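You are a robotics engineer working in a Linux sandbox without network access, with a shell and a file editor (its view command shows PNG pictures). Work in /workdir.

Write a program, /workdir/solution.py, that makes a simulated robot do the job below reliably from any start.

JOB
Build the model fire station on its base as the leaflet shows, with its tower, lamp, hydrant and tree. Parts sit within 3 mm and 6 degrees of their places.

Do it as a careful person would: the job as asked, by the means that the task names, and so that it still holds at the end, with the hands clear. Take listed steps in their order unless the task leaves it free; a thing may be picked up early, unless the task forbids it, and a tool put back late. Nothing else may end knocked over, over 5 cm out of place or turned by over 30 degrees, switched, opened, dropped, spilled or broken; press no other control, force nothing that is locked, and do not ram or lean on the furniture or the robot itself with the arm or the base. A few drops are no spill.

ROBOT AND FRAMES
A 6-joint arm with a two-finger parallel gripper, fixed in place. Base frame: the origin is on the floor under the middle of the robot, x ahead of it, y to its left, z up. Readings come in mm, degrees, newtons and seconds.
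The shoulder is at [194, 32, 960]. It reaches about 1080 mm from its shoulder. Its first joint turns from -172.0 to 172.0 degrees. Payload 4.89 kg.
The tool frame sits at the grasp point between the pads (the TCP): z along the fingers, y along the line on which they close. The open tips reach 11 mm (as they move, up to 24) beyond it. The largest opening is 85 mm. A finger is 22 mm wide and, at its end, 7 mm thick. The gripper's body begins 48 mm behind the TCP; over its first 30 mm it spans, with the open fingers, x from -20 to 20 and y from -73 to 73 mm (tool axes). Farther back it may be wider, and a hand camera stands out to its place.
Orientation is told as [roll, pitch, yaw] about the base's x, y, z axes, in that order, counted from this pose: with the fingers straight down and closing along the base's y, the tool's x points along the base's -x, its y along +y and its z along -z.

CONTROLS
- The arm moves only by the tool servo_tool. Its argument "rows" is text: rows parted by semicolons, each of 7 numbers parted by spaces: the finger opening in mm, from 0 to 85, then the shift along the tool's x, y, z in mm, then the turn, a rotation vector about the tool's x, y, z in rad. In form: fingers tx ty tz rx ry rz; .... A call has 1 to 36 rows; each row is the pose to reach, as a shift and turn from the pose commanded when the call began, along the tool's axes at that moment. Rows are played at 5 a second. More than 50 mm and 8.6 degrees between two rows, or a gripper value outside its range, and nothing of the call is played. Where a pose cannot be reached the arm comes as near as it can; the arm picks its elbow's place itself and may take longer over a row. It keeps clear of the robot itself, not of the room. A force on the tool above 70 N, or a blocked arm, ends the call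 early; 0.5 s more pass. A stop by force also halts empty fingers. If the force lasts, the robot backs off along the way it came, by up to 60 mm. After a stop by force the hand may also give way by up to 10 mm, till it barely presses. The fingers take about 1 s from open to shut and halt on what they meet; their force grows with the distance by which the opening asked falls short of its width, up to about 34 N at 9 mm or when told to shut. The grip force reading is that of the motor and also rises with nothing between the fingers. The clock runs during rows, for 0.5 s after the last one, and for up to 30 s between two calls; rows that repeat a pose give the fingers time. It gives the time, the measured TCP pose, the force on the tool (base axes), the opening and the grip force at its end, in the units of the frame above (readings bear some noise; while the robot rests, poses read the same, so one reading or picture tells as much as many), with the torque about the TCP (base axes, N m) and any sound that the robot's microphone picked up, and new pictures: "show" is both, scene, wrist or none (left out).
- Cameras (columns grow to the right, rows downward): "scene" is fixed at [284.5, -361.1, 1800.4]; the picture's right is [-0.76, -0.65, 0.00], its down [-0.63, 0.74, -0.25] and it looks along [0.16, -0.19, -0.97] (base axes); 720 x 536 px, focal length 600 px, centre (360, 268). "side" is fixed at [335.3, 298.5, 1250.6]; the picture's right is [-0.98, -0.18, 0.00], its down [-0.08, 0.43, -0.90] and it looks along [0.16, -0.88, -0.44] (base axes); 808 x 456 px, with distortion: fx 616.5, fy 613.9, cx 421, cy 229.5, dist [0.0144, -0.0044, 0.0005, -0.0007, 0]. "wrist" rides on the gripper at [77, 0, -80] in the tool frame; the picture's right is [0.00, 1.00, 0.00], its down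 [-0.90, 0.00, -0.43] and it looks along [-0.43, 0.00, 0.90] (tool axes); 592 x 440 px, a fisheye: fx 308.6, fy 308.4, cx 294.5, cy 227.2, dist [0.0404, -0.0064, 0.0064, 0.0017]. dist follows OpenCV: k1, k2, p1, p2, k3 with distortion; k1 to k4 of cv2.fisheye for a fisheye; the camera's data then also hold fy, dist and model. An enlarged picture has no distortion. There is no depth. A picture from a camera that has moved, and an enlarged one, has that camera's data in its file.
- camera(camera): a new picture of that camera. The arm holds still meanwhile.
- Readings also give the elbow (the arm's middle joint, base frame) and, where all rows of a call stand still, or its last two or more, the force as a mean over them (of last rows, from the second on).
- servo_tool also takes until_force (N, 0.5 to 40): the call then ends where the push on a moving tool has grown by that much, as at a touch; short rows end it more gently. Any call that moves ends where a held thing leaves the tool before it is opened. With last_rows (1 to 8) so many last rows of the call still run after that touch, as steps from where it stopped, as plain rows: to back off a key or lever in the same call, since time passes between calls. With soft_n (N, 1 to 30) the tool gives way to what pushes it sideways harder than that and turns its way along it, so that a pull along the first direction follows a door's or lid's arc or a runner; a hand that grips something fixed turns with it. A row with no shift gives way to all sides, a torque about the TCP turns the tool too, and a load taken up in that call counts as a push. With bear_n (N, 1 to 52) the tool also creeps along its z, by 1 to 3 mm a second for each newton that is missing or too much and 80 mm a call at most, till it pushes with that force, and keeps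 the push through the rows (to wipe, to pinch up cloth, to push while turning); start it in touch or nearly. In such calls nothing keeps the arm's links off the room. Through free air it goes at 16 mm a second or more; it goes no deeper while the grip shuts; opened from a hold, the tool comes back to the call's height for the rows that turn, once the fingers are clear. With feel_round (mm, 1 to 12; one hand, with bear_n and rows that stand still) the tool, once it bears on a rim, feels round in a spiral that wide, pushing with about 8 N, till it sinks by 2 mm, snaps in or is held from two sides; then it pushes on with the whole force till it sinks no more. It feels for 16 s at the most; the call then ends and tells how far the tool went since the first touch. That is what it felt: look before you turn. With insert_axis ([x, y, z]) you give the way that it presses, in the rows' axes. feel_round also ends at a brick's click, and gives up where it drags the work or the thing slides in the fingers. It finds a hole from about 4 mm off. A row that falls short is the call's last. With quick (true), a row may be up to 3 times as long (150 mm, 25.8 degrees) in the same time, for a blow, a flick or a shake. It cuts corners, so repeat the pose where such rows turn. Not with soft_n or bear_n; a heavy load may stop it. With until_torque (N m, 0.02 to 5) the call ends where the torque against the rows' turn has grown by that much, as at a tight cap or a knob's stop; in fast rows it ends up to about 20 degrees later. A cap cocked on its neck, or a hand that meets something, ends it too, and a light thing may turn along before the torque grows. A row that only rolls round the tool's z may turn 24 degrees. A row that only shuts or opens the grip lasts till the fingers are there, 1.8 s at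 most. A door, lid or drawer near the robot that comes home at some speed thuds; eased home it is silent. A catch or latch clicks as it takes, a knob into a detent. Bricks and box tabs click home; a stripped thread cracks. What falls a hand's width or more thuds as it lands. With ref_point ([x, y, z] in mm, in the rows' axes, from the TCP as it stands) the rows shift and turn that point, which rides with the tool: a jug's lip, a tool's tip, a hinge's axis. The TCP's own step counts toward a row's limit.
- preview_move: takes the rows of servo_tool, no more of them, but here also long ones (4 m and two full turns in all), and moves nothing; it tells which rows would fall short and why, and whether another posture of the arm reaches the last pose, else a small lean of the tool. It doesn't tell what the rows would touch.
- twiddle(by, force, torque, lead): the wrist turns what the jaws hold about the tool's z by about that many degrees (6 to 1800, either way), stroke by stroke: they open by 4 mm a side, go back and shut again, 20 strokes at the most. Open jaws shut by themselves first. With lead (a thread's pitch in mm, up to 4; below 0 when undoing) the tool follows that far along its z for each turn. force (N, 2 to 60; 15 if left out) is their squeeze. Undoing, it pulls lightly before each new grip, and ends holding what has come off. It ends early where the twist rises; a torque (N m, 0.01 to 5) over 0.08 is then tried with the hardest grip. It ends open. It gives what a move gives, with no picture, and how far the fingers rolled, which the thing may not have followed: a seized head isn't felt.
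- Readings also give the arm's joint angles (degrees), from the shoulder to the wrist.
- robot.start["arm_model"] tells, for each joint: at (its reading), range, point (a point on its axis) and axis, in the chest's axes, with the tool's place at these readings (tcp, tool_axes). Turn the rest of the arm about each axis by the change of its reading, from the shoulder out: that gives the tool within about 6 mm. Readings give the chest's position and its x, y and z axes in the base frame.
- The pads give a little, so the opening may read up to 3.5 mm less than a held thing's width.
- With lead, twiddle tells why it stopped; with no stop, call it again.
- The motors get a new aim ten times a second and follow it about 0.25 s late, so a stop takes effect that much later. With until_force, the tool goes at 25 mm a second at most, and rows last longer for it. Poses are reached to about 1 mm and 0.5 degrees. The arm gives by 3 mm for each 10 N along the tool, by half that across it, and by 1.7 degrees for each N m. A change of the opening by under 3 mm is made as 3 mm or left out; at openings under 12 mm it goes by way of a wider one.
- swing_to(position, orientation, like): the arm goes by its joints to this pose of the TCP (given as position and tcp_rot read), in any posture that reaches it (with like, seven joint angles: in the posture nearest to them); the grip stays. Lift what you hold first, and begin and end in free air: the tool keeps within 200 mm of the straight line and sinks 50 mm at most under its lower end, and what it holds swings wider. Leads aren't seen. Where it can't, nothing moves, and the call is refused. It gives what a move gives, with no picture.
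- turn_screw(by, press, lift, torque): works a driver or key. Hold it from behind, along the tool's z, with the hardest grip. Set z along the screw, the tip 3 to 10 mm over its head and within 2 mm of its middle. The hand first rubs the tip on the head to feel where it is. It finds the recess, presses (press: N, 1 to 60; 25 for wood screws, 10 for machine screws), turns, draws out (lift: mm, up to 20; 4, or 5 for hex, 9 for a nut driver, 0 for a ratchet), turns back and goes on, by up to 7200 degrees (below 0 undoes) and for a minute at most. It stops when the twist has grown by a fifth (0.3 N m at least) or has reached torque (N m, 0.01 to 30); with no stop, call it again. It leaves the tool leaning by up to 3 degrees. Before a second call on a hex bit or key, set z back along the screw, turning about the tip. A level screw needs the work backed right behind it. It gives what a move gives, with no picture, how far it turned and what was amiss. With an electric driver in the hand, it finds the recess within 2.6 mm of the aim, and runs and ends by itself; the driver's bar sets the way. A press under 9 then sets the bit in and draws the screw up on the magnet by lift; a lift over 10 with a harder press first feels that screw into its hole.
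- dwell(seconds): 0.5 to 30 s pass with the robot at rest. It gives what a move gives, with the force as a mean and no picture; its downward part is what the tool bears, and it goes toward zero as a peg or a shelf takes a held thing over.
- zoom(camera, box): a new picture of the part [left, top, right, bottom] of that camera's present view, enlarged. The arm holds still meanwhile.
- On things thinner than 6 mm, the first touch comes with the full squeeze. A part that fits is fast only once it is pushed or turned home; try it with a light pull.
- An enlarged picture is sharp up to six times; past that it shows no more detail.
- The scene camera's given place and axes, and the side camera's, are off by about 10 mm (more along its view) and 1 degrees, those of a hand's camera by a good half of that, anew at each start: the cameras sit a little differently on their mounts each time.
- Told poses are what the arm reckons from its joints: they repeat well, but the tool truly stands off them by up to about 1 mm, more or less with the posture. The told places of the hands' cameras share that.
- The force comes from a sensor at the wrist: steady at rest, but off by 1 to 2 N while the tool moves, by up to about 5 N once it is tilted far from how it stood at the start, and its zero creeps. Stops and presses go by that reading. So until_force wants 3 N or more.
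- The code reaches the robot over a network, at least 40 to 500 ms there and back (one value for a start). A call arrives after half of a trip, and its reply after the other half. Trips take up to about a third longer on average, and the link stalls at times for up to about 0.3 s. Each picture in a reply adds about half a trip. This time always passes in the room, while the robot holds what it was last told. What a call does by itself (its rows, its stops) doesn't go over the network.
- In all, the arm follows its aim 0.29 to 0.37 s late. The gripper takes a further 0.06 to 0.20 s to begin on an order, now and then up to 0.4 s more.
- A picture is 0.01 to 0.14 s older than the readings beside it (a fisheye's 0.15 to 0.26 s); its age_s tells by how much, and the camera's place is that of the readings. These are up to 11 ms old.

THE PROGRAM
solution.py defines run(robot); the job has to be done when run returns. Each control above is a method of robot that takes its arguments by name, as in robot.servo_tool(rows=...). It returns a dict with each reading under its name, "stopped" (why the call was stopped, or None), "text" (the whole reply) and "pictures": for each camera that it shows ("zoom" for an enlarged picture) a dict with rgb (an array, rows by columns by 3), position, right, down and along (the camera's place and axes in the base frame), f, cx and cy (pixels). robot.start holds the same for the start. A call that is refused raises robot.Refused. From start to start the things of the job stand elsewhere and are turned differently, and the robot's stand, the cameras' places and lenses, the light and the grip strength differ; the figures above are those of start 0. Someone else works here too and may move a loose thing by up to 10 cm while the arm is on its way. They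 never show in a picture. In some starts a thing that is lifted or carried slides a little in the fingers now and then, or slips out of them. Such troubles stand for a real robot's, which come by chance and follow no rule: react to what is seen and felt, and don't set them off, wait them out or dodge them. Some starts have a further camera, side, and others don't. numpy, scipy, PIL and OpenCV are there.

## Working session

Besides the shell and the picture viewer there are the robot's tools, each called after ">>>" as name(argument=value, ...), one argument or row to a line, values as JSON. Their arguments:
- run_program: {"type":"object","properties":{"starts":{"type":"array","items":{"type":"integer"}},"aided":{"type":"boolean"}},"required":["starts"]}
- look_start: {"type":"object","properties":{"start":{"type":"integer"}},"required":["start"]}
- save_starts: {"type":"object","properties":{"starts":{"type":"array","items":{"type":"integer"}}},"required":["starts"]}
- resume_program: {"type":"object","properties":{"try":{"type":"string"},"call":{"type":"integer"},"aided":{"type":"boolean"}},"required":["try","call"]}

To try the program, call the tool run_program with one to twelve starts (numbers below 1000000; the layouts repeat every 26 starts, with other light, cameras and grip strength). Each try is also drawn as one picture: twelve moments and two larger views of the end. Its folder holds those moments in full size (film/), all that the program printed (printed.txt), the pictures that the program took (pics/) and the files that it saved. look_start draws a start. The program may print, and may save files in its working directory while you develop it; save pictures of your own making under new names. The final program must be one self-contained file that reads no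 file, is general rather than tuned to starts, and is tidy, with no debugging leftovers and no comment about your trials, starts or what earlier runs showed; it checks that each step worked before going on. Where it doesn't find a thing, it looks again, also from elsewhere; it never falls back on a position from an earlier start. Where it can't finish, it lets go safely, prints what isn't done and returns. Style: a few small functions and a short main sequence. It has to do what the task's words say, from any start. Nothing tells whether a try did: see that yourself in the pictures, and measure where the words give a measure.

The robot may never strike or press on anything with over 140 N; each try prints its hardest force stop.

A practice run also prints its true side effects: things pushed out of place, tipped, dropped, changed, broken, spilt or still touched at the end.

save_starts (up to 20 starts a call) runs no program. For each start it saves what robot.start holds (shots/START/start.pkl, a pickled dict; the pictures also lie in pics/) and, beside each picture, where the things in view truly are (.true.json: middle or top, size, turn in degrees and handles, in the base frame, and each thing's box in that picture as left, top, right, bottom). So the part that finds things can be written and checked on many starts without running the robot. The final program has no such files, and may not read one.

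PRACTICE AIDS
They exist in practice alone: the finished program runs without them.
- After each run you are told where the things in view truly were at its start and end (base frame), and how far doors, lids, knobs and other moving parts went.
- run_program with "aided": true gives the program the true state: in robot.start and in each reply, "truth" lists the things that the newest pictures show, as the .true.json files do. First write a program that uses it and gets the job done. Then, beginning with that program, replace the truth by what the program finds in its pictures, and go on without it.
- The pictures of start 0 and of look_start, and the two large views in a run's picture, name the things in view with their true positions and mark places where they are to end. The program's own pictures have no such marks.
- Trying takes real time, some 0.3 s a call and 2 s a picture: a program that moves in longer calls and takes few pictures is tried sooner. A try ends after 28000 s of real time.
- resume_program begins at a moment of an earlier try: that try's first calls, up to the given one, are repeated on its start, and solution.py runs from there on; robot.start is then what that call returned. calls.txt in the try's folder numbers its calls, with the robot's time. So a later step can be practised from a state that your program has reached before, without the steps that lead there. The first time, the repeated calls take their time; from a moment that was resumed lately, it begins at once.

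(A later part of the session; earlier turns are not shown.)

```bash
cd /workdir; ls; wc -l src/*; cat mk.sh; cat dev/conf.py; cat src/a_geom.py src/b_kit.py
```

```text
__pycache__
dev
mk.sh
pics
runs
shots
solution.py
src
start0
  159 src/a_geom.py
  151 src/b_kit.py
  144 src/c_arm.py
  239 src/d_vision.py
  335 src/f_bench.py
  300 src/g_work.py
   38 src/y_main.py
 1366 total
#!/bin/bash
cd /workdir
if [ "$1" = final ]; then cat src/[a-z]_*.py | grep -v '# DEV$' | sed 's/^         survey(bench)/        survey(bench)/' > solution.py; else cat src/[a-z]_*.py dev/hooks.py dev/conf.py > solution.py; fi
python3 -m py_compile solution.py && wc -l solution.py
DROP, SEED, RESUME = {}, 0, None
"""Builds the model fire station: each part is found by fitting its shape to pictures,
picked, measured again in the fingers, lined up over its place and eased home."""
import copy
import functools
import itertools
import operator

import cv2
import numpy as np
from scipy.spatial import ConvexHull, cKDTree
from scipy.spatial.transform import Rotation


class Trouble(Exception):
    """A step did not work out."""


# ---------------------------------------------------------------- poses (4 x 4, mm, degrees)

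def pose(xyz=(0, 0, 0), roll=0, pitch=0, yaw=0):
    T = np.eye(4)
    T[:3, :3] = Rotation.from_euler("xyz", [roll, pitch, yaw], degrees=True).as_matrix()
    T[:3, 3] = xyz
    return T


def twist(x):
    """The pose for a shift and a rotation vector."""
    T = np.eye(4)
    T[:3, :3], T[:3, 3] = cv2.Rodrigues(np.array(x[3:6], float))[0], x[:3]
    return T


def untwist(T):
    return np.r_[T[:3, 3], Rotation.from_matrix(T[:3, :3]).as_rotvec()]


def apply(T, points):
    return np.asarray(points) @ T[:3, :3].T + T[:3, 3]


def moved(T, shift):
    T = T.copy()
    T[:3, 3] += shift
    return T


def unit(v):
    return v / (np.linalg.norm(v, axis=-1, keepdims=True) + 1e-12)


def wrap(angle, period=360):
    return (angle + period / 2) % period - period / 2


def heading(T):
    return np.degrees(np.arctan2(T[1, 0], T[0, 0]))


def lean(T):
    return np.degrees(np.arccos(np.clip(T[2, 2], -1, 1)))


inv, norm, first = np.linalg.inv, np.linalg.norm, operator.itemgetter(0)
UP = np.array([0., 0., 1.])
RANDOM = np.random.default_rng(0)


# ---------------------------------------------------------------- shapes

def block(colour, size, heights, at=(0, 0), taper=1):
    """A box (or a tapering one) as a list of one convex solid."""
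    return [(colour, np.array([[at[0] + i * k * size[0] / 2, at[1] + j * k * size[1] / 2, z]
                               for z, k in zip(heights, (1, taper)) for i in (-1, 1) for j in (-1, 1)]))]


def turned(colour, *profiles, at=(0, 0)):
    """One convex solid of revolution for each profile (radius, height, radius, height, ...)."""
    angles = np.arange(20) * np.pi / 10
    return [(colour, np.array([[at[0] + r * np.cos(a), at[1] + r * np.sin(a), z]
                               for r, z in np.reshape(profile, (-1, 2)) for a in angles]))
            for profile in profiles]


class Shape:
    """A union of convex solids, with points along its edges and over its skin."""

    def __init__(self, solids, spacing=1.5, per_edge=1):
        hulls = [ConvexHull(corners) for _, corners in solids]
        planes = [np.unique(h.equations.round(6), axis=0) for h in hulls]
        self.solids, self.planes = solids, np.vstack(planes)
        self.starts = np.cumsum([0] + [len(p) for p in planes[:-1]])
        self.owner = np.repeat(np.arange(len(hulls)), [len(p) for p in planes])
        self.colours = np.array([colour for colour, _ in solids])
        self.corners = np.vstack([corners for _, corners in solids])
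        self.low, self.high = self.corners.min(0), self.corners.max(0)
        self.middle = (self.low + self.high) / 2
        self.radius = norm(self.corners - self.middle, axis=1).max()
        self.edges = np.stack([row for h in hulls for row in self.edge_points(h, spacing, per_edge)], axis=1)
        skins = [self.skin_points(h, 2 * spacing) for h in hulls]
        skin, colours = np.vstack(skins), np.repeat(self.colours, [len(s) for s in skins])
        outside = self.distance(skin[:, :3] + .05 * skin[:, 3:]) > 0
        self.skin, self.normals, self.skin_colours = skin[outside, :3], skin[outside, 3:], colours[outside]
        self.colour = max(set(colours) - {"dull"}, key=list(self.skin_colours).count, default="dull")

    @staticmethod
    def edge_points(hull, spacing, least):
        """Rows of (point, direction, normal of one face, normal of the other)."""
        normals = hull.equations[:, :3]
        for face, side in np.argwhere(hull.neighbors > np.arange(len(normals))[:, None]):
            other = hull.neighbors[face, side]
            a, b = hull.points[np.delete(hull.simplices[face], side)]
            if normals[face] @ normals[other] < .9999 and norm(b - a) > .22:
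                count = max(least, round(norm(b - a) / spacing))
                for k in range(count):
                    yield a + (b - a) * (k + .5) / count, unit(b - a), normals[face], normals[other]

    @staticmethod
    def skin_points(hull, spacing):
        """Rows of (point, normal), spread evenly over the faces."""
        a, b, c = hull.points[hull.simplices].transpose(1, 0, 2)
        area = np.cumsum(norm(np.cross(b - a, c - a), axis=1)) / 2 / spacing ** 2
        k = np.arange(area[-1])
        face, u, v = np.searchsorted(area, k), np.sqrt(k * .7549 % 1)[:, None], (k * .5698 % 1)[:, None]
        return np.c_[a[face] * (1 - u) + u * (b[face] * v + c[face] * (1 - v)), hull.equations[face, :3]]

    def samples(self, count):
        """Some points of the skin, with their normals and colours."""
        some = np.random.default_rng(0).permutation(len(self.skin))[:count]
        return self.skin[some], self.normals[some], self.skin_colours[some]

    def distance(self, points):
        """About how far each point is from the shape; below 0 inside."""
        points = np.vstack([points.T, np.ones(len(points))])
        return np.min([(planes @ points).max(0) for planes in np.split(self.planes, self.starts[1:])], axis=0)

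    def cast(self, eye, rays):
        """How far each ray from the eye runs before it meets the shape, and the plane it meets."""
        slope = rays @ self.planes[:, :3].T + 1e-12
        reach = -(self.planes[:, :3] @ eye + self.planes[:, 3]) / slope
        enter = np.maximum.reduceat(np.where(slope < 0, reach, 0), self.starts, axis=1)
        leave = np.minimum.reduceat(np.where(slope > 0, reach, 1e6), self.starts, axis=1)
        depth = np.where((0 < enter) & (enter < leave), enter, 1e6)
        met = (reach == depth.min(1)[:, None]) & (self.owner == depth.argmin(1)[:, None])
        return depth.min(1), met.argmax(1)

    def outline(self, eye):
        """The edge points that show from the eye, their directions, and the colours left and right."""
        point, along, one, two = self.edges
        facing = [((eye - point) * n).sum(1) > 0 for n in (one, two)]
        keep = (facing[0] != facing[1]) | (facing[0] & ((one * two).sum(1) < .8))
        point, along = point[keep], along[keep]
        aside = .12 * unit(np.cross(point - eye, along))
        (d1, p1), (d2, p2) = (self.cast(eye, unit(point + s * aside - eye)) for s in (-1, 1))
        c1, c2 = (np.where(d < 1e5, self.colours[self.owner[p]], "") for d, p in ((d1, p1), (d2, p2)))
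        differs = (c1 != c2) | (abs(d1 - d2) > 3) | ((self.planes[p1, :3] * self.planes[p2, :3]).sum(1) < .8)
        keep = differs & (abs(np.minimum(d1, d2) - norm(point - eye, axis=1)) < 2.5)
        keep &= ~np.isin(np.where(d1 < d2, c1, c2), ("dull", "table"))
        return point[keep], along[keep], *(np.where(c == "dull", "", c)[keep] for c in (c1, c2))


# ---------------------------------------------------------------- the kit

DECK, SEAT, POST = 19.4, 20, 84                        # the base's plate, where parts rest on it, the posts above it
LEFT, RIGHT, FRONT, BACK = -105.1, 35.1, -15, 62.2   # lines of the posts on the base
TOWER, TREE, HYDRANT, LAMP = (92.05, 42), (96, -44), (44, -62), (-112, -60)   # the pegs
MIDDLE, BAYS = (LEFT + RIGHT) / 2, ((3 * LEFT + RIGHT) / 4, (LEFT + 3 * RIGHT) / 4)
BOARD, PLATE = (880, 340, 8), (256, 164)
ROUND = 15                                             # the period that stands for "any turn"
ON_END, ON_SIDE, UPSIDE_DOWN = pose(pitch=90), pose(roll=90), pose(roll=180)


class Thing:
    """period: the turn after which it looks the same. falls: how it can lie when it is not upright.
    It belongs at the pose seat on the thing on, and goes depth mm onto its peg or into its slots."""

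    def __init__(self, name, shape, period=360, grips=(), falls=(), on=None, seat=None, depth=0, windows=None):
        self.name, self.shape, self.period, self.grips, self.rests = name, shape, period, grips, [pose(), *falls]
        self.turns = np.array([pose(yaw=yaw) for yaw in range(0, 360, period)])
        self.on, self.seat, self.depth, self.windows = on, seat, depth, windows
        self.pose, self.built, self.tries = None, on is None, 0

    def corners(self):
        return apply(self.pose, self.shape.corners)

    def alike(self, poses):
        """The poses, and all others at which it looks the same."""
        return np.reshape([T @ self.turns for T in poses], (-1, 4, 4))

    def laid(self, rest, spot, yaw):
        """The pose at which it rests that way with its middle above the spot."""
        T = pose(yaw=yaw) @ rest @ pose(-self.shape.middle)
        return moved(T, spot - UP * apply(T, self.shape.corners)[:, 2].min())

    def levelled(self, T, floor):
        """The pose nearest T at which it stands or lies level on the floor."""
        rest = min(self.alike(self.rests), key=lambda R: round(lean(T @ inv(R))))
        middle = apply(T, self.shape.middle)
        return self.laid(rest, np.r_[middle[:2], floor(middle)], heading(T @ inv(rest)))


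def grip(point, width, bite, **turn):
    """A way to hold a part: the pads close on the point, along y unless turned, their tips bite mm past it."""
    return pose(point, **turn), width, bite


def make_board():
    solids = block("dark", np.subtract(BOARD[:2], 3), (-.3, 0)) + block("dull", BOARD[:2], (-BOARD[2], -.3))
    return Thing("board", Shape(solids + block("table", np.add(BOARD[:2], 70), (-9, -BOARD[2])), 4), 180)


def make_leaflet():
    """The room that the leaflet on its stand takes up behind the board, in the board's axes."""
    corners = [(x, y, z) for x in (-310, 310) for y, z in ((186, -8), (352, 262), (395, -8))]
    return Thing("leaflet", Shape([("printed", np.array(corners))], 6))


def make_holder(T):
    holder = Thing("holder", Shape([block("tan", (36, 6), (0, 11), (0, y))[0] for y in (6.5, -6.5)]))
    holder.pose = T
    return holder


def post(x, y, height, slots):
    solids = block("cream", (13.1, 13.1), (DECK, DECK + height), (x, y))
    for (dx, dy), side in itertools.product(slots, (-5, 5)):
        solids += block("cream", (4.9, 3.1) if dx else (3.1, 4.9), (DECK, DECK + height),
                        (x + 9 * dx + side * dy, y + 9 * dy + side * dx))
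    return solids


def make_base():
    solids = block("dull", PLATE, (0, DECK - .3)) + block("paving", (250.4, 158.4), (DECK - .3, DECK))
    solids += block("lawn", (56.1, 64.1), (DECK - .2, DECK + .1), (94.1, -44.1))
    for x in BAYS:
        solids += block("road", (52, 55.1), (DECK - .2, DECK + .1), (x, -50.5))
        solids += block("yellow", (1.9, 46.2), (DECK, DECK + .2), (x, -51))
    for (x, dx), (y, dy) in itertools.product(((LEFT, 1), (RIGHT, -1)), ((FRONT, 1), (BACK, -1))):
        solids += post(x, y, POST, [(dx, 0), (0, dy)])
    solids += post(MIDDLE, FRONT, 52, [(1, 0), (-1, 0)]) + block("cream", (13.6, 13.6), (DECK, DECK + 9.1), TOWER)
    for at, z, radius, shank, tip, height in (
            ((LEFT, FRONT), DECK + POST, 2.8, 2.9, 1.3, 5.8), ((RIGHT, BACK), DECK + POST, 2.8, 2.9, 1.3, 5.8),
            (TREE, DECK, 4.05, 5.6, 2.5, 8), (HYDRANT, DECK, 2.1, 3.5, 1, 6), (LAMP, DECK, 3.1, 5, 1.5, 8.2)):
        solids += turned("cream", (radius, z, radius, z + shank, tip, z + height), at=at)
    return Thing("base", Shape(solids, 2))


def make_wall(base, name, at, yaw, colour, length, height, bite, window_columns, window_height):
    """Walls are held by their faces; the grips across their edges are for one that lies flat."""
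    along = 0, length / 2 - 24, 24 - length / 2
    grips = [grip((x, 0, z), 6, bite) for z in (height - bite, bite) for x in along]
    if length < 80:
        grips += [grip((0, 3, k * height), length, 4.5, yaw=turn) for k in (.25, .5, .75) for turn in (90, -90)]
    grips += [grip((x, 3, height / 2 - .15), height, 4.5, roll=turn) for x in along for turn in (90, -90)]
    windows = [block(colour, (7, .1), (window_height - 3, window_height + 3), at)[0]
               for at in itertools.product(window_columns, (-3, 3))]
    return Thing(name, Shape(block(colour, (length, 5.9), (0, height - .3)), per_edge=16), 180, grips,
                 [ON_END, ON_SIDE, UPSIDE_DOWN], base, pose(at + SEAT * UP, yaw=yaw), POST - at[2], Shape(windows, .7))


def make_walls(base):
    side = (FRONT + BACK) / 2
    short, door = ("brick", 63, 84, 16, (-4, 4), 33), ("red", 56, 52, 13, (-16, -5.5, 5.5, 16), 42)
    return [make_wall(base, "long wall", (MIDDLE, BACK, 0), 0, "brick", 126, 84, 16, (-38, 0, 38), 33),
            make_wall(base, "left wall", (LEFT, side, 0), 90, *short),
            make_wall(base, "right wall", (RIGHT, side, 0), 90, *short),
            make_wall(base, "left door", (BAYS[0], FRONT, 0), 0, *door),
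            make_wall(base, "right door", (BAYS[1], FRONT, 0), 0, *door),
            make_wall(base, "name wall", (MIDDLE, FRONT, 52), 0, "brick", 126, 32, 9, (-28, 0, 28), 6)]


def make_roof(base):
    solids = block("slate", (162, 98.6), (0, 8.2)) + block("slate", (67, 25.5), (8.2, 23.5))
    solids += block("slate", (69.5, 27.3), (23.5, 25))
    for side in (-1, 1):
        solids += block("cream", (163.15, 3.45), (4.6, 8.3), (0, side * 48.3))
        solids += block("cream", (3.45, 100.05), (4.6, 8.3), (side * 79.85, 0))
    return Thing("roof", Shape(solids, 2), 180, [grip((0, 0, 18), 28, 8), grip((0, 0, 18), 69.8, 8, yaw=90)],
                 [UPSIDE_DOWN], base, pose((MIDDLE, (FRONT + BACK) / 2, SEAT + POST)), 6)


def make_tower(base):
    solids = block("cream", (38, 38), (0, 7.6)) + block("brick", (38, 38), (7.6, 98.4))
    solids += block("cream", (38, 38), (98.4, 103.6)) + block("cream", (11.5, 11.5), (103.6, 110.2))
    tower = Thing("tower", Shape(solids), 90, [grip((0, 0, 85), 38, 13)], [ON_SIDE], base, pose((*TOWER, SEAT)), 9.2)
    solids = block("white", (34, 34), (0, 8.05)) + block("white", (34, 34), (25.5, 30.1))
    solids += block("cream", (11.4, 11.4), (30.1, 36.8))
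    for at in itertools.product((-13.75, 13.75), repeat=2):
        solids += block("white", (5.4, 5.4), (8.05, 25.5), at)
    belfry = Thing("belfry", Shape(solids, 1), 90, [grip((0, 0, 17), 34, 14)], [ON_SIDE, UPSIDE_DOWN],
                   tower, pose((0, 0, 104.2)), 7)
    solids = block("teal", (39.9, 39.9), (0, 9)) + block("teal", (37.9, 37.9), (9, 34.9), taper=.04)
    solids += turned("dull", (.8, 34.9, 1.9, 36.3, .4, 40.4))
    spire = Thing("spire", Shape(solids, 1), 90, [grip((x, 0, 6), 40, 4.7) for x in (0, 9, -9)], [pose(roll=122)],
                  belfry, pose((0, 0, 30.5)), 7)
    return [tower, belfry, spire]


def make_street(base):
    tree = turned("brown", (11.2, 0, 11.2, 2.5), (6.5, 2.5, 6.5, 11, 3.5, 16), (3.5, 16, 3.5, 24))
    tree += turned("green", (8, 23, 15, 28, 18.2, 38, 17, 50, 12.8, 60, 8.1, 66, 4.05, 69.5))
    hydrant = turned("yellow", (6.6, 0, 6.6, 1.3), (5.1, 1.3, 5.1, 10.7), (6.3, 10.7, 6.3, 11.8),
                     (4.6, 11.8, 3.1, 15.2), (1.15, 15.2, 1.15, 17))
    lamp = turned("blue", (8.6, 0, 8.6, 2.4), (5.65, 2.4, 5.65, 10.9, 2.3, 14.1), (2.3, 14.1, 1.8, 49.9),
                  (7.05, 63, 7.05, 63.8, .5, 68.8)) + turned("cream", (2.3, 49.9, 6.05, 52.4, 6.05, 63))
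    return [Thing(name, shape, ROUND, [hold], [pose(roll=roll)], base, pose((*peg, SEAT)), depth)
            for name, shape, hold, roll, peg, depth in (
                ("tree", Shape(tree, 1), grip((0, 0, 40), 34.3, 18), 79, TREE, 8),
                ("hydrant", Shape(hydrant, .7), grip((0, 0, 10), 12, 8), 91, HYDRANT, 6),
                ("lamp", Shape(lamp, .8), grip((0, 0, 58), 13, 16), 91, LAMP, 8.2))]
```

```bash
cd /workdir; cat src/c_arm.py src/d_vision.py
```

```text
# ---------------------------------------------------------------- the arm

DOWN = pose(pitch=180)   # the tool with its fingers straight down
OPEN, STRETCH = 85, 808  # the widest opening; the most that is asked of the arm from shoulder to wrist


def tips(opening):
    """How far the finger tips reach past the tool's point."""
    return np.sqrt(57.15 ** 2 - (opening / 2 - 5.5) ** 2) - 33.15


@functools.lru_cache(None)
def hand(opening):
    """The gripper and its camera, in the tool's axes."""
    tip, span = tips(opening), 130 + opening / 4
    solids = block("dull", (40, span), (-95, -54)) + block("dull", (80, 80), (-150, -68))
    solids += block("dull", (25, 40), (-110, -60), (-47.5, 0)) + block("dull", (65, 32), (-115, -68), (72.5, 0))
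    for side, (wide, thick, gap, heights) in itertools.product((-1, 1), (
            (22, 7.5, opening, (tip - 8, tip)), (22, 14, opening, (tip - 38, tip - 8)),
            (39, 36, opening, (tip - 55, tip - 36)), (40, span / 2 - 4, 8, (-55, tip - 52)))):
        solids += block("dull", (wide, thick), heights, (0, side * (gap + thick) / 2))
    return Shape(solids, 20, 9)


def camera_pose(picture):
    T = pose(picture["position"])
    T[:3, :3] = Rotation.from_matrix(np.c_[picture["right"], picture["down"], picture["along"]]).as_matrix()
    return T


class Arm:
    """Keeps the pose last asked for (aim) and the pose last read (tool)."""

    def __init__(self, robot):
        self.robot, self.lens, self.mounts = robot, robot.start["pictures"]["wrist"], []
        self.shoulder = np.add(robot.start["chest position"], robot.start["arm_model"]["point"][0])
        self.read(robot.start)
        self.aim, self.opening = self.tool, OPEN

    def read(self, reply):
        """The camera's place is told more finely than the tool's, so it is preferred."""
        self.tool, self.width = pose(reply["position"], *reply["tcp_rot"]) @ DOWN, reply["grip_width"]
        self.squeeze = reply["grasp_force"]
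        self.holding = self.squeeze > 6 and self.width > 2
        self.force = np.array(reply["ft_force"])  # DEV
        if "wrist" in reply.get("pictures", {}):
            camera = camera_pose(reply["pictures"]["wrist"])
            self.mounts.append(untwist(inv(self.tool) @ camera))
            self.mount = twist(np.median(self.mounts[:12], axis=0))
            self.tool = camera @ inv(self.mount)

    def joints(self, T):
        """Swing, how far out and up the wrist is from the shoulder, and the wrist's three angles."""
        x, y, _ = apply(T, (0, 0, -242)) - self.shoulder
        swing = np.degrees(np.arctan2(y, x) - np.arcsin(min(1, 134 / np.hypot(x, y))))
        local = inv(pose(self.shoulder, yaw=swing)) @ T @ DOWN
        pitch, roll, spin = Rotation.from_matrix(local[:3, :3]).as_euler("YXZ")
        out, _, up = apply(local, (0, 0, 242))
        return np.r_[swing, out - 100 * np.cos(pitch), up + 100 * np.sin(pitch), np.degrees([pitch, roll, spin])]

    def frames(self, q):
        """The two wrist frames and the tool for such joints."""
        inner = pose(self.shoulder, yaw=q[0]) @ pose((q[1], 134, q[2]), pitch=q[3])
        outer = inner @ pose((100, 0, 0), roll=q[4])
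        return inner, outer, outer @ pose((0, 0, -242), yaw=q[5]) @ DOWN

    def reaches(self, T):
        swing, out, up, pitch, roll, spin = self.joints(T)
        return (-100 < swing < 60 and out > 130 and 190 < np.hypot(out, up) < STRETCH
                and -70 < pitch < 48 and abs(roll) < 55 and abs(spin) < 170)

    def links(self, T):
        """Middles of balls, 60 mm in radius, that cover the wrist and the end of the forearm."""
        inner, outer, _ = self.frames(self.joints(T))
        return np.vstack([apply(inner, [(-20, 0, 0), (40, 0, 0), (0, -60, 0), (0, -110, 0), (0, -150, 0)]),
                          apply(outer, [(0, 0, 20), (0, 0, -40), (0, 0, -90)])])

    def raised(self, q, need):
        """The joints that lift the tool by need(tool), drawn in where the arm is too short for that."""
        up = q[2] + max(0, need(self.frames(q)[2]))
        return np.r_[q[0], min(q[1], np.sqrt((STRETCH + 3) ** 2 - up ** 2)), up, q[3:]]

    def above(self, T, need):
        return self.frames(self.raised(self.joints(T), need))[2]

    def play(self, poses, **options):
        """Runs through the poses. False if the arm was stopped or fell short."""
        for k in range(0, len(poses), 36):
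            batch = poses[k:k + 36]
            rows = [" ".join(f"{v:.5f}" for v in (self.opening, *untwist(inv(self.aim) @ T))) for T in batch]
            reply = self.robot.servo_tool(rows=";".join(rows), **options)
            self.read(reply)
            if reply["stopped"] or "out of reach" in reply["text"] or norm((self.tool - batch[-1])[:3, 3]) > 8:
                self.aim = self.tool
                return False
            drift = untwist(inv(batch[-1]) @ self.tool) * ("until_force" not in options)
            self.aim = batch[-1] @ twist(drift / 4)
        return True

    def grip(self, opening, **options):
        self.opening = min(opening, OPEN)
        self.play([self.aim] * 3, **options)

    def clasp(self, width):
        """Closes on a part of that width. Some are brittle, so all but the walls get the lightest firm grip."""
        self.grip(width + 4)
        for opening in [width - 2.4, width - 5.5, width - 8.6] if width > 9 else [0]:
            self.grip(opening, show="wrist")
            if self.squeeze > 9:
                break
        return self.holding and abs(self.width - width) < 3.5

    def slide(self, goal, step=20, **options):
        """A straight move, step mm a row."""
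        way = untwist(inv(self.aim) @ goal)
        count = int(max(norm(way[:3]) / step, norm(way[3:]) / .1)) + 1
        return self.play([self.aim @ twist(way * min(1, k / count)) for k in range(1, count + 2)], **options)

    def travel(self, goal, need, step):
        """Up as far as needed, across and down to the goal, step mm a row."""
        start, end, rows = self.joints(self.aim), self.joints(goal), [self.aim]
        way = np.array([start, *(self.raised(q, need) for q in np.linspace(start, end, 60)), end])
        way[:, 2] = np.minimum(np.maximum.accumulate(way[:, 2]), np.maximum.accumulate(way[::-1, 2])[::-1])
        for k, (a, b) in enumerate(zip(way, way[1:])):
            for _, _, T in map(self.frames, np.linspace(a, b, 2 + int(abs(b - a) @ (5, .3, .3, 2, 2, 1)))):
                change = untwist(inv(rows[-1]) @ T)
                if norm(change[:3]) > step or norm(change[3:]) > .04 + step / 500:
                    rows.append(T)
            if k in (0, len(way) - 3):
                rows += [T, T]
        if not self.play(rows[1:] + [goal] * 2, show="wrist"):
            raise Trouble("the arm was stopped on its way, or lost what it held")

    def settle(self, goal, error, tries=10):
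        """The arm lands a little off each time; lands anew until error(tool) is below 1."""
        self.slide(goal, show="wrist")
        for attempt in range(tries):
            if error(self.tool) < 1 + attempt / tries:
                return
            away = apply(pose(yaw=self.joints(goal)[0]), (1, 1, 1))
            aside = moved(goal, 3 * away) @ twist(np.r_[0, 0, 0, .02 * away @ goal[:3, :3]])
            self.play([aside, aside, goal, goal], show="wrist")


# ---------------------------------------------------------------- pictures

PALETTE = {   # log(red / green), log(blue / green) and log(brightness) with the board as grey, and their spreads
    "dark": (0, 0, 3.8, .04, .05, .4), "road": (.02, -.01, 4.46, .03, .04, .2),
    "slate": (-.07, .06, 4.5, .025, .035, .3), "paving": (.03, -.08, 4.9, .02, .03, .25),
    "white": (.01, -.05, 5.05, .02, .03, .45), "table": (.04, -.115, 5.15, .03, .04, .25),
    "cream": (.05, -.16, 4.9, .03, .06, .45), "tan": (.2, -.35, 4.6, .06, .1, .4),
    "brown": (.23, -.25, 3.8, .05, .08, .3), "brick": (.44, -.22, 4.35, .16, .09, .4),
    "red": (1.05, -.17, 4.5, .25, .18, .5), "yellow": (.19, -1.1, 4.9, .07, .4, .45),
    "green": (-.4, -.63, 4.3, .08, .12, .35), "lawn": (-.23, -.55, 4.6, .06, .1, .25),
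    "teal": (-.58, -.14, 4.55, .12, .06, .35), "blue": (-.35, .33, 4.4, .14, .1, .4)}


def likeness(rgb):
    """For each colour of the palette, from 0 to 1, how well it explains the pixels beside the one that does best."""
    red, green, blue = np.moveaxis(np.log(rgb + 4), -1, 0)
    features = red - green, blue - green, np.maximum(np.maximum(red, green), blue)
    misfit = np.array([4 + sum(((f - c[k]) / c[k + 3]) ** 2 for k, f in enumerate(features))
                       for c in PALETTE.values()])
    return dict(zip(PALETTE, (misfit.min(0) / misfit) ** 2))


def suits(colours, likenesses):
    """The likeness of each row of pixels to the colour named for that row."""
    result = np.zeros_like(likenesses["dark"])
    for colour in set(colours) & set(PALETTE):
        result[colours == colour] = likenesses[colour][colours == colour]
    return result


def akin(own, colour):
    """Whether a solid of its own colour may pass for that colour."""
    if own not in PALETTE:
        return own == "printed"
    one, two = np.array([PALETTE[own], PALETTE[colour]])
    return all(abs(one - two)[:3] < 1.6 * (one + two)[3:])


def in_sight(eye, points, screens):
    """Which points are not behind one of the screens (shape, pose)."""
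    rays, depth = unit(points - eye), norm(points - eye, axis=1)
    seen = np.ones(len(points), bool)
    for shape, T in screens:
        near = seen & (norm(np.cross(apply(T, shape.middle) - eye, rays), axis=1) < shape.radius)
        if near.any():
            seen[near] = shape.cast(apply(inv(T), eye), rays[near] @ T[:3, :3])[0] > depth[near] - 1.5
    return seen


class View:
    """An undistorted picture, the camera's pose, and where the hand was."""

    def __init__(self, picture, arm, gain, correction=np.eye(4), scale=1):
        self.pose = camera_pose(picture) @ correction
        self.f, self.centre = picture["f"] * scale, np.array([picture["cx"], picture["cy"]]) - .5
        self.image = cv2.GaussianBlur(np.float32(picture["rgb"] * gain), (0, 0), .9)
        self.hand = hand(round(arm.width)), arm.tool

    @property
    def eye(self):
        return self.pose[:3, 3]

    def likenesses(self):
        return likeness(self.image)

    def pixels(self, points):
        local = (points - self.eye) @ self.pose[:3, :3]
        return np.float32(local[..., :2] / np.maximum(local[..., 2:], 1) * self.f + self.centre)

    def sample(self, points):
        return cv2.remap(self.image, self.pixels(points), None, cv2.INTER_LINEAR, borderMode=cv2.BORDER_REPLICATE)

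    def shows(self, points, things):
        """Which points are in the picture and not behind the hand or one of the things."""
        pixels = self.pixels(points)
        seen = ((pixels > 3) & (pixels < np.subtract(self.image.shape[1::-1], 4))).all(1)
        seen[seen] = in_sight(self.eye, points[seen], [self.hand] + [(t.shape, t.pose) for t in things])
        return seen

    def skin(self, shape, T, others):
        """What the picture holds where the shape should show, the colours due there, and the share not hidden."""
        points, normals, colours = shape.samples(400)
        points = apply(T, points)
        front = (normals @ T[:3, :3].T * unit(self.eye - points)).sum(1) * (colours != "dull") > .15
        front[front] = in_sight(self.eye, points[front], [(shape, T)])
        seen = front & self.shows(points, others)
        return self.sample(points[None])[0, seen], colours[seen], seen.sum() / max(1, front.sum())

    def evidence(self, colour, others, discount):
        """A map that is above 0 where the colour shows, else below; less so where known things explain or hide it."""
        hidden, explained = np.zeros((2, *self.image.shape[:2]), np.uint8)
        for shape, T in [self.hand] + [(t.shape, t.pose) for t in others]:
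            for own, corners in shape.solids:
                (length, _, height), corners = np.ptp(corners, axis=0), apply(T, corners)
                backdrop = length > 200 or height < 1
                if ((corners - self.eye) @ self.pose[:3, 2]).min() > 1:
                    outline = cv2.convexHull(np.int32(self.pixels(corners)))
                    for mask in itertools.compress((hidden, explained), (not backdrop, akin(own, colour))):
                        cv2.polylines(cv2.fillConvexPoly(mask, outline, 1), [outline], True, 1, 4)
        found = self.likenesses[colour] - .45
        return np.float32(found * np.where(found > 0, 1 - discount * explained, 1 - .6 * hidden))


# ---------------------------------------------------------------- finding shapes in pictures

def anneal(merit, tries, steps, keep):
    """Breeds ever closer variants of the best tries; gives the best of all."""
    for scale in (1, .7, .45, .25, .12, .06):
        best = tries[np.argsort(-merit(tries))[:keep]]
        tries = np.vstack([best, RANDOM.choice(best, 500) + RANDOM.normal(size=(500, len(steps))) * steps * scale])
    return tries[np.argmax(merit(tries))]


def search(shape, views, others, floor, allowed, rest=np.eye(4), tilt=0, discount=1):
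    """By colours alone, the rough pose of a shape that rests that way on the floor; or None.
    It may lean by up to tilt degrees, and be propped up by as many millimetres."""
    def unpack(tries):
        """A try is x, y, the rise above the floor and three angles."""
        return (tries[..., :3] + UP * (floor(tries[..., :3]) + height)[..., None],
                Rotation.from_euler("XYZ", tries[..., 3:], degrees=True).as_matrix())

    def merit(tries):
        (middles, turns), total = unpack(tries), np.zeros(len(tries))
        at, facing = points @ turns.transpose(0, 2, 1) + middles[:, None], normals @ turns.transpose(0, 2, 1)
        for view, evidence in zip(views, maps):
            sight = view.eye - middles
            pixels, area = view.pixels(at), (facing @ sight[..., None])[..., 0].clip(0)
            for name in names:
                found = cv2.remap(evidence[name], np.ascontiguousarray(pixels[:, colours == name]), None, 0)
                total += (found * area[:, colours == name]).sum(1) / norm(sight, axis=1) ** 3 / found.shape[1] ** .5
        return total - (~allowed(middles) | (abs(tries[:, 2]) > tilt))

    points, normals, colours = shape.samples(160)
    rest = rest @ pose(-shape.middle)
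    points, normals, height = apply(rest, points), normals @ rest[:3, :3].T, -apply(rest, shape.corners)[:, 2].min()
    names = sorted(sorted(set(colours) & set(PALETTE)), key=lambda name: -np.sum(colours == name))
    maps, seeds = [{name: view.evidence(name, others, discount) for name in names} for view in views], []
    for view, evidence in zip(views, maps):
        pixels = (np.argwhere(cv2.blur(evidence[names[0]], (3, 3)) > .35)[:, ::-1] - view.centre) / view.f
        rays = np.c_[pixels, np.ones(len(pixels))] @ view.pose[:3, :3].T
        rise = RANDOM.uniform(0, tilt, (len(pixels), 1))
        spots = view.eye + rays * (floor(view.eye) + height + rise - view.eye[2]) / rays[:, 2:]
        seeds.append(np.c_[spots[:, :2], rise])
    seeds, count = np.vstack(seeds)[allowed(np.vstack(seeds))], 2500 + 50 * tilt
    if len(seeds):
        tries = np.c_[RANDOM.choice(seeds, count), RANDOM.uniform(-1, 1, (count, 3)) * (tilt, tilt, 180)]
        T, steps = np.eye(4), [shape.radius / 5] * 2 + [min(tilt, 15)] * 3 + [12]
        T[:3, 3], T[:3, :3] = unpack(anneal(merit, tries, steps, 25))
        return T @ rest


def slopes(frame, points, across):
    """How far each point goes across its edge for a shift and a turn in the frame."""
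    return np.c_[across @ frame[:3, :3], np.cross(points - frame[:3, 3], across) @ frame[:3, :3]]


class Edges:
    """For each point of a shape's outline, how much a line across it looks like that edge, step by step."""
    STEPS = np.arange(-14, 15)

    def __init__(self, shape, T, views, others, reach):
        rows = [self.scan(shape, T, view, others, reach) for view in views]
        self.points, self.across, self.step, self.by_camera, g, suited = map(np.concatenate, zip(*rows))
        peaks = (g >= np.roll(g, 1, 1)) & (g > np.roll(g, -1, 1)) & (g > 2) & (abs(self.STEPS) < 13)
        self.contrast, self.strength = g, peaks * g / (g + 6) * (.15 + .85 * suited)

    def scan(self, shape, T, view, others, reach):
        points, along, left, right = shape.outline(apply(inv(T), view.eye))
        seen = view.shows(apply(T, points), others)
        points, along, left, right = apply(T, points[seen]), along[seen] @ T[:3, :3].T, left[seen], right[seen]
        across, pixel = unit(np.cross(points - view.eye, along)), norm(points - view.eye, axis=1) / view.f
        step = np.maximum(reach / 12, pixel / 2)
        lines = points[:, None] + (step[:, None] * self.STEPS)[..., None] * across[:, None]
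        contrast = suited = np.ones(lines.shape[:2])
        if seen.any():
            rgb = sum(view.sample(lines + (k * pixel[:, None] * along)[:, None]) for k in (-1.5, 0, 1.5)) / 3
            contrast, likenesses = 2 * norm(np.gradient(rgb, axis=1), axis=2), likeness(rgb)
            for own, other, anchor in ((left, right, 4), (right, left, 0)):
                side = np.where((own == "")[:, None], 1 - .7 * suits(other, likenesses), suits(own, likenesses))
                suited = suited * cv2.filter2D(side, -1, (np.arange(5) != anchor)[None] / 4, anchor=(anchor, 0))
        by_lens = -((points - view.eye) @ view.pose[:3, 2]) * (across @ view.pose[:3, 2])
        return points, across, step, np.c_[-slopes(view.pose, points, across), by_lens], contrast, suited

    def nearest(self, expected):
        """The offset of the edge that best suits each expected one, and its weight."""
        reach = np.maximum(.8, 3 * self.step)
        near = np.exp(-((self.step[:, None] * self.STEPS - expected[:, None]) / reach[:, None]) ** 2)
        rows, best = np.arange(len(near)), (self.strength * near).argmax(1)
        a, b, c = (self.contrast[rows, best + k] for k in (-1, 0, 1))
        offset = (self.STEPS[best] + np.clip((a - c) / (a - 2 * b + c - 1e-6), -1, 1) / 2) * self.step
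        return offset, self.strength[rows, best] / (1 + (2 * (offset - expected) / reach) ** 2) ** 2

    def best_change(self, slope, doubt):
        """The change of pose, within about the doubt, that lays most of the outline on edges."""
        strength = cv2.GaussianBlur(self.strength, (7, 1), 1)
        rows = RANDOM.permutation(len(strength))[:600]

        def merit(tries):
            bins = np.clip(np.rint(tries @ slope[rows].T / self.step[rows]).astype(int) + 14, 0, 28)
            return strength[rows, bins].sum(1) * np.exp(-((tries / doubt) ** 2).sum(1) / 100)

        steps = np.minimum(doubt, 4 * np.median(self.step) / np.sqrt((slope ** 2).mean(0) + 1e-9))
        return anneal(merit, np.zeros((1, len(doubt))), steps, 8)


def spread(x, y, z, roll, pitch, yaw):
    return np.r_[x, y, z, np.radians([roll, pitch, yaw])] + 1e-6


def fit(shape, T, views, others, doubt, reach, pivot=None, camera_doubt=(1e-7,) * 7):
    """The pose near T at which the shape's outline lies on the pictures' edges, and how well it does (0 to 1).
    doubt tells how far T may be off about the pivot, or else about its middle.
    With camera_doubt (mount and lens), the views are corrected too."""
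    frame = pose(apply(T, shape.middle)) if pivot is None else pivot
    doubt, total, quality = np.r_[doubt, camera_doubt], np.zeros(13), 0
    for reach in [reach / 2.2 ** k for k in range(5) if reach / 2.2 ** k > 1.5] + [1, 1]:
        edges = Edges(shape, T, views, others, reach)
        if len(edges.points) < 8:
            return T, 0
        slope = np.c_[slopes(frame, edges.points, edges.across), edges.by_camera]
        x = edges.best_change(slope, doubt) if reach > 1 else np.zeros(13)
        for _ in range(6):
            offset, weight = edges.nearest(slope @ x)
            weighted = slope.T * weight / (.4 ** 2 + (2 * edges.step) ** 2)
            x = np.linalg.solve(weighted @ slope + np.diag(doubt ** -2), weighted @ offset - total / doubt ** 2)
        T, total, quality = frame @ twist(x[:6]) @ inv(frame) @ T, total + x, np.minimum(5 * weight, 1).mean()
        for view in views:
            view.pose, view.f = view.pose @ twist(x[6:12]), view.f * (1 + x[12])
    return T, quality


def colour_match(shape, T, views, others):
    """How well the shape's colours show at this pose (0 to 1), and how much of it is in the best of the views."""
    rgb, colours, shown = zip(*(view.skin(shape, T, others) for view in views))
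    match = suits(np.concatenate(colours), likeness(np.concatenate(rgb)))
    return match.sum() / max(1, len(match)), max(shown)
```

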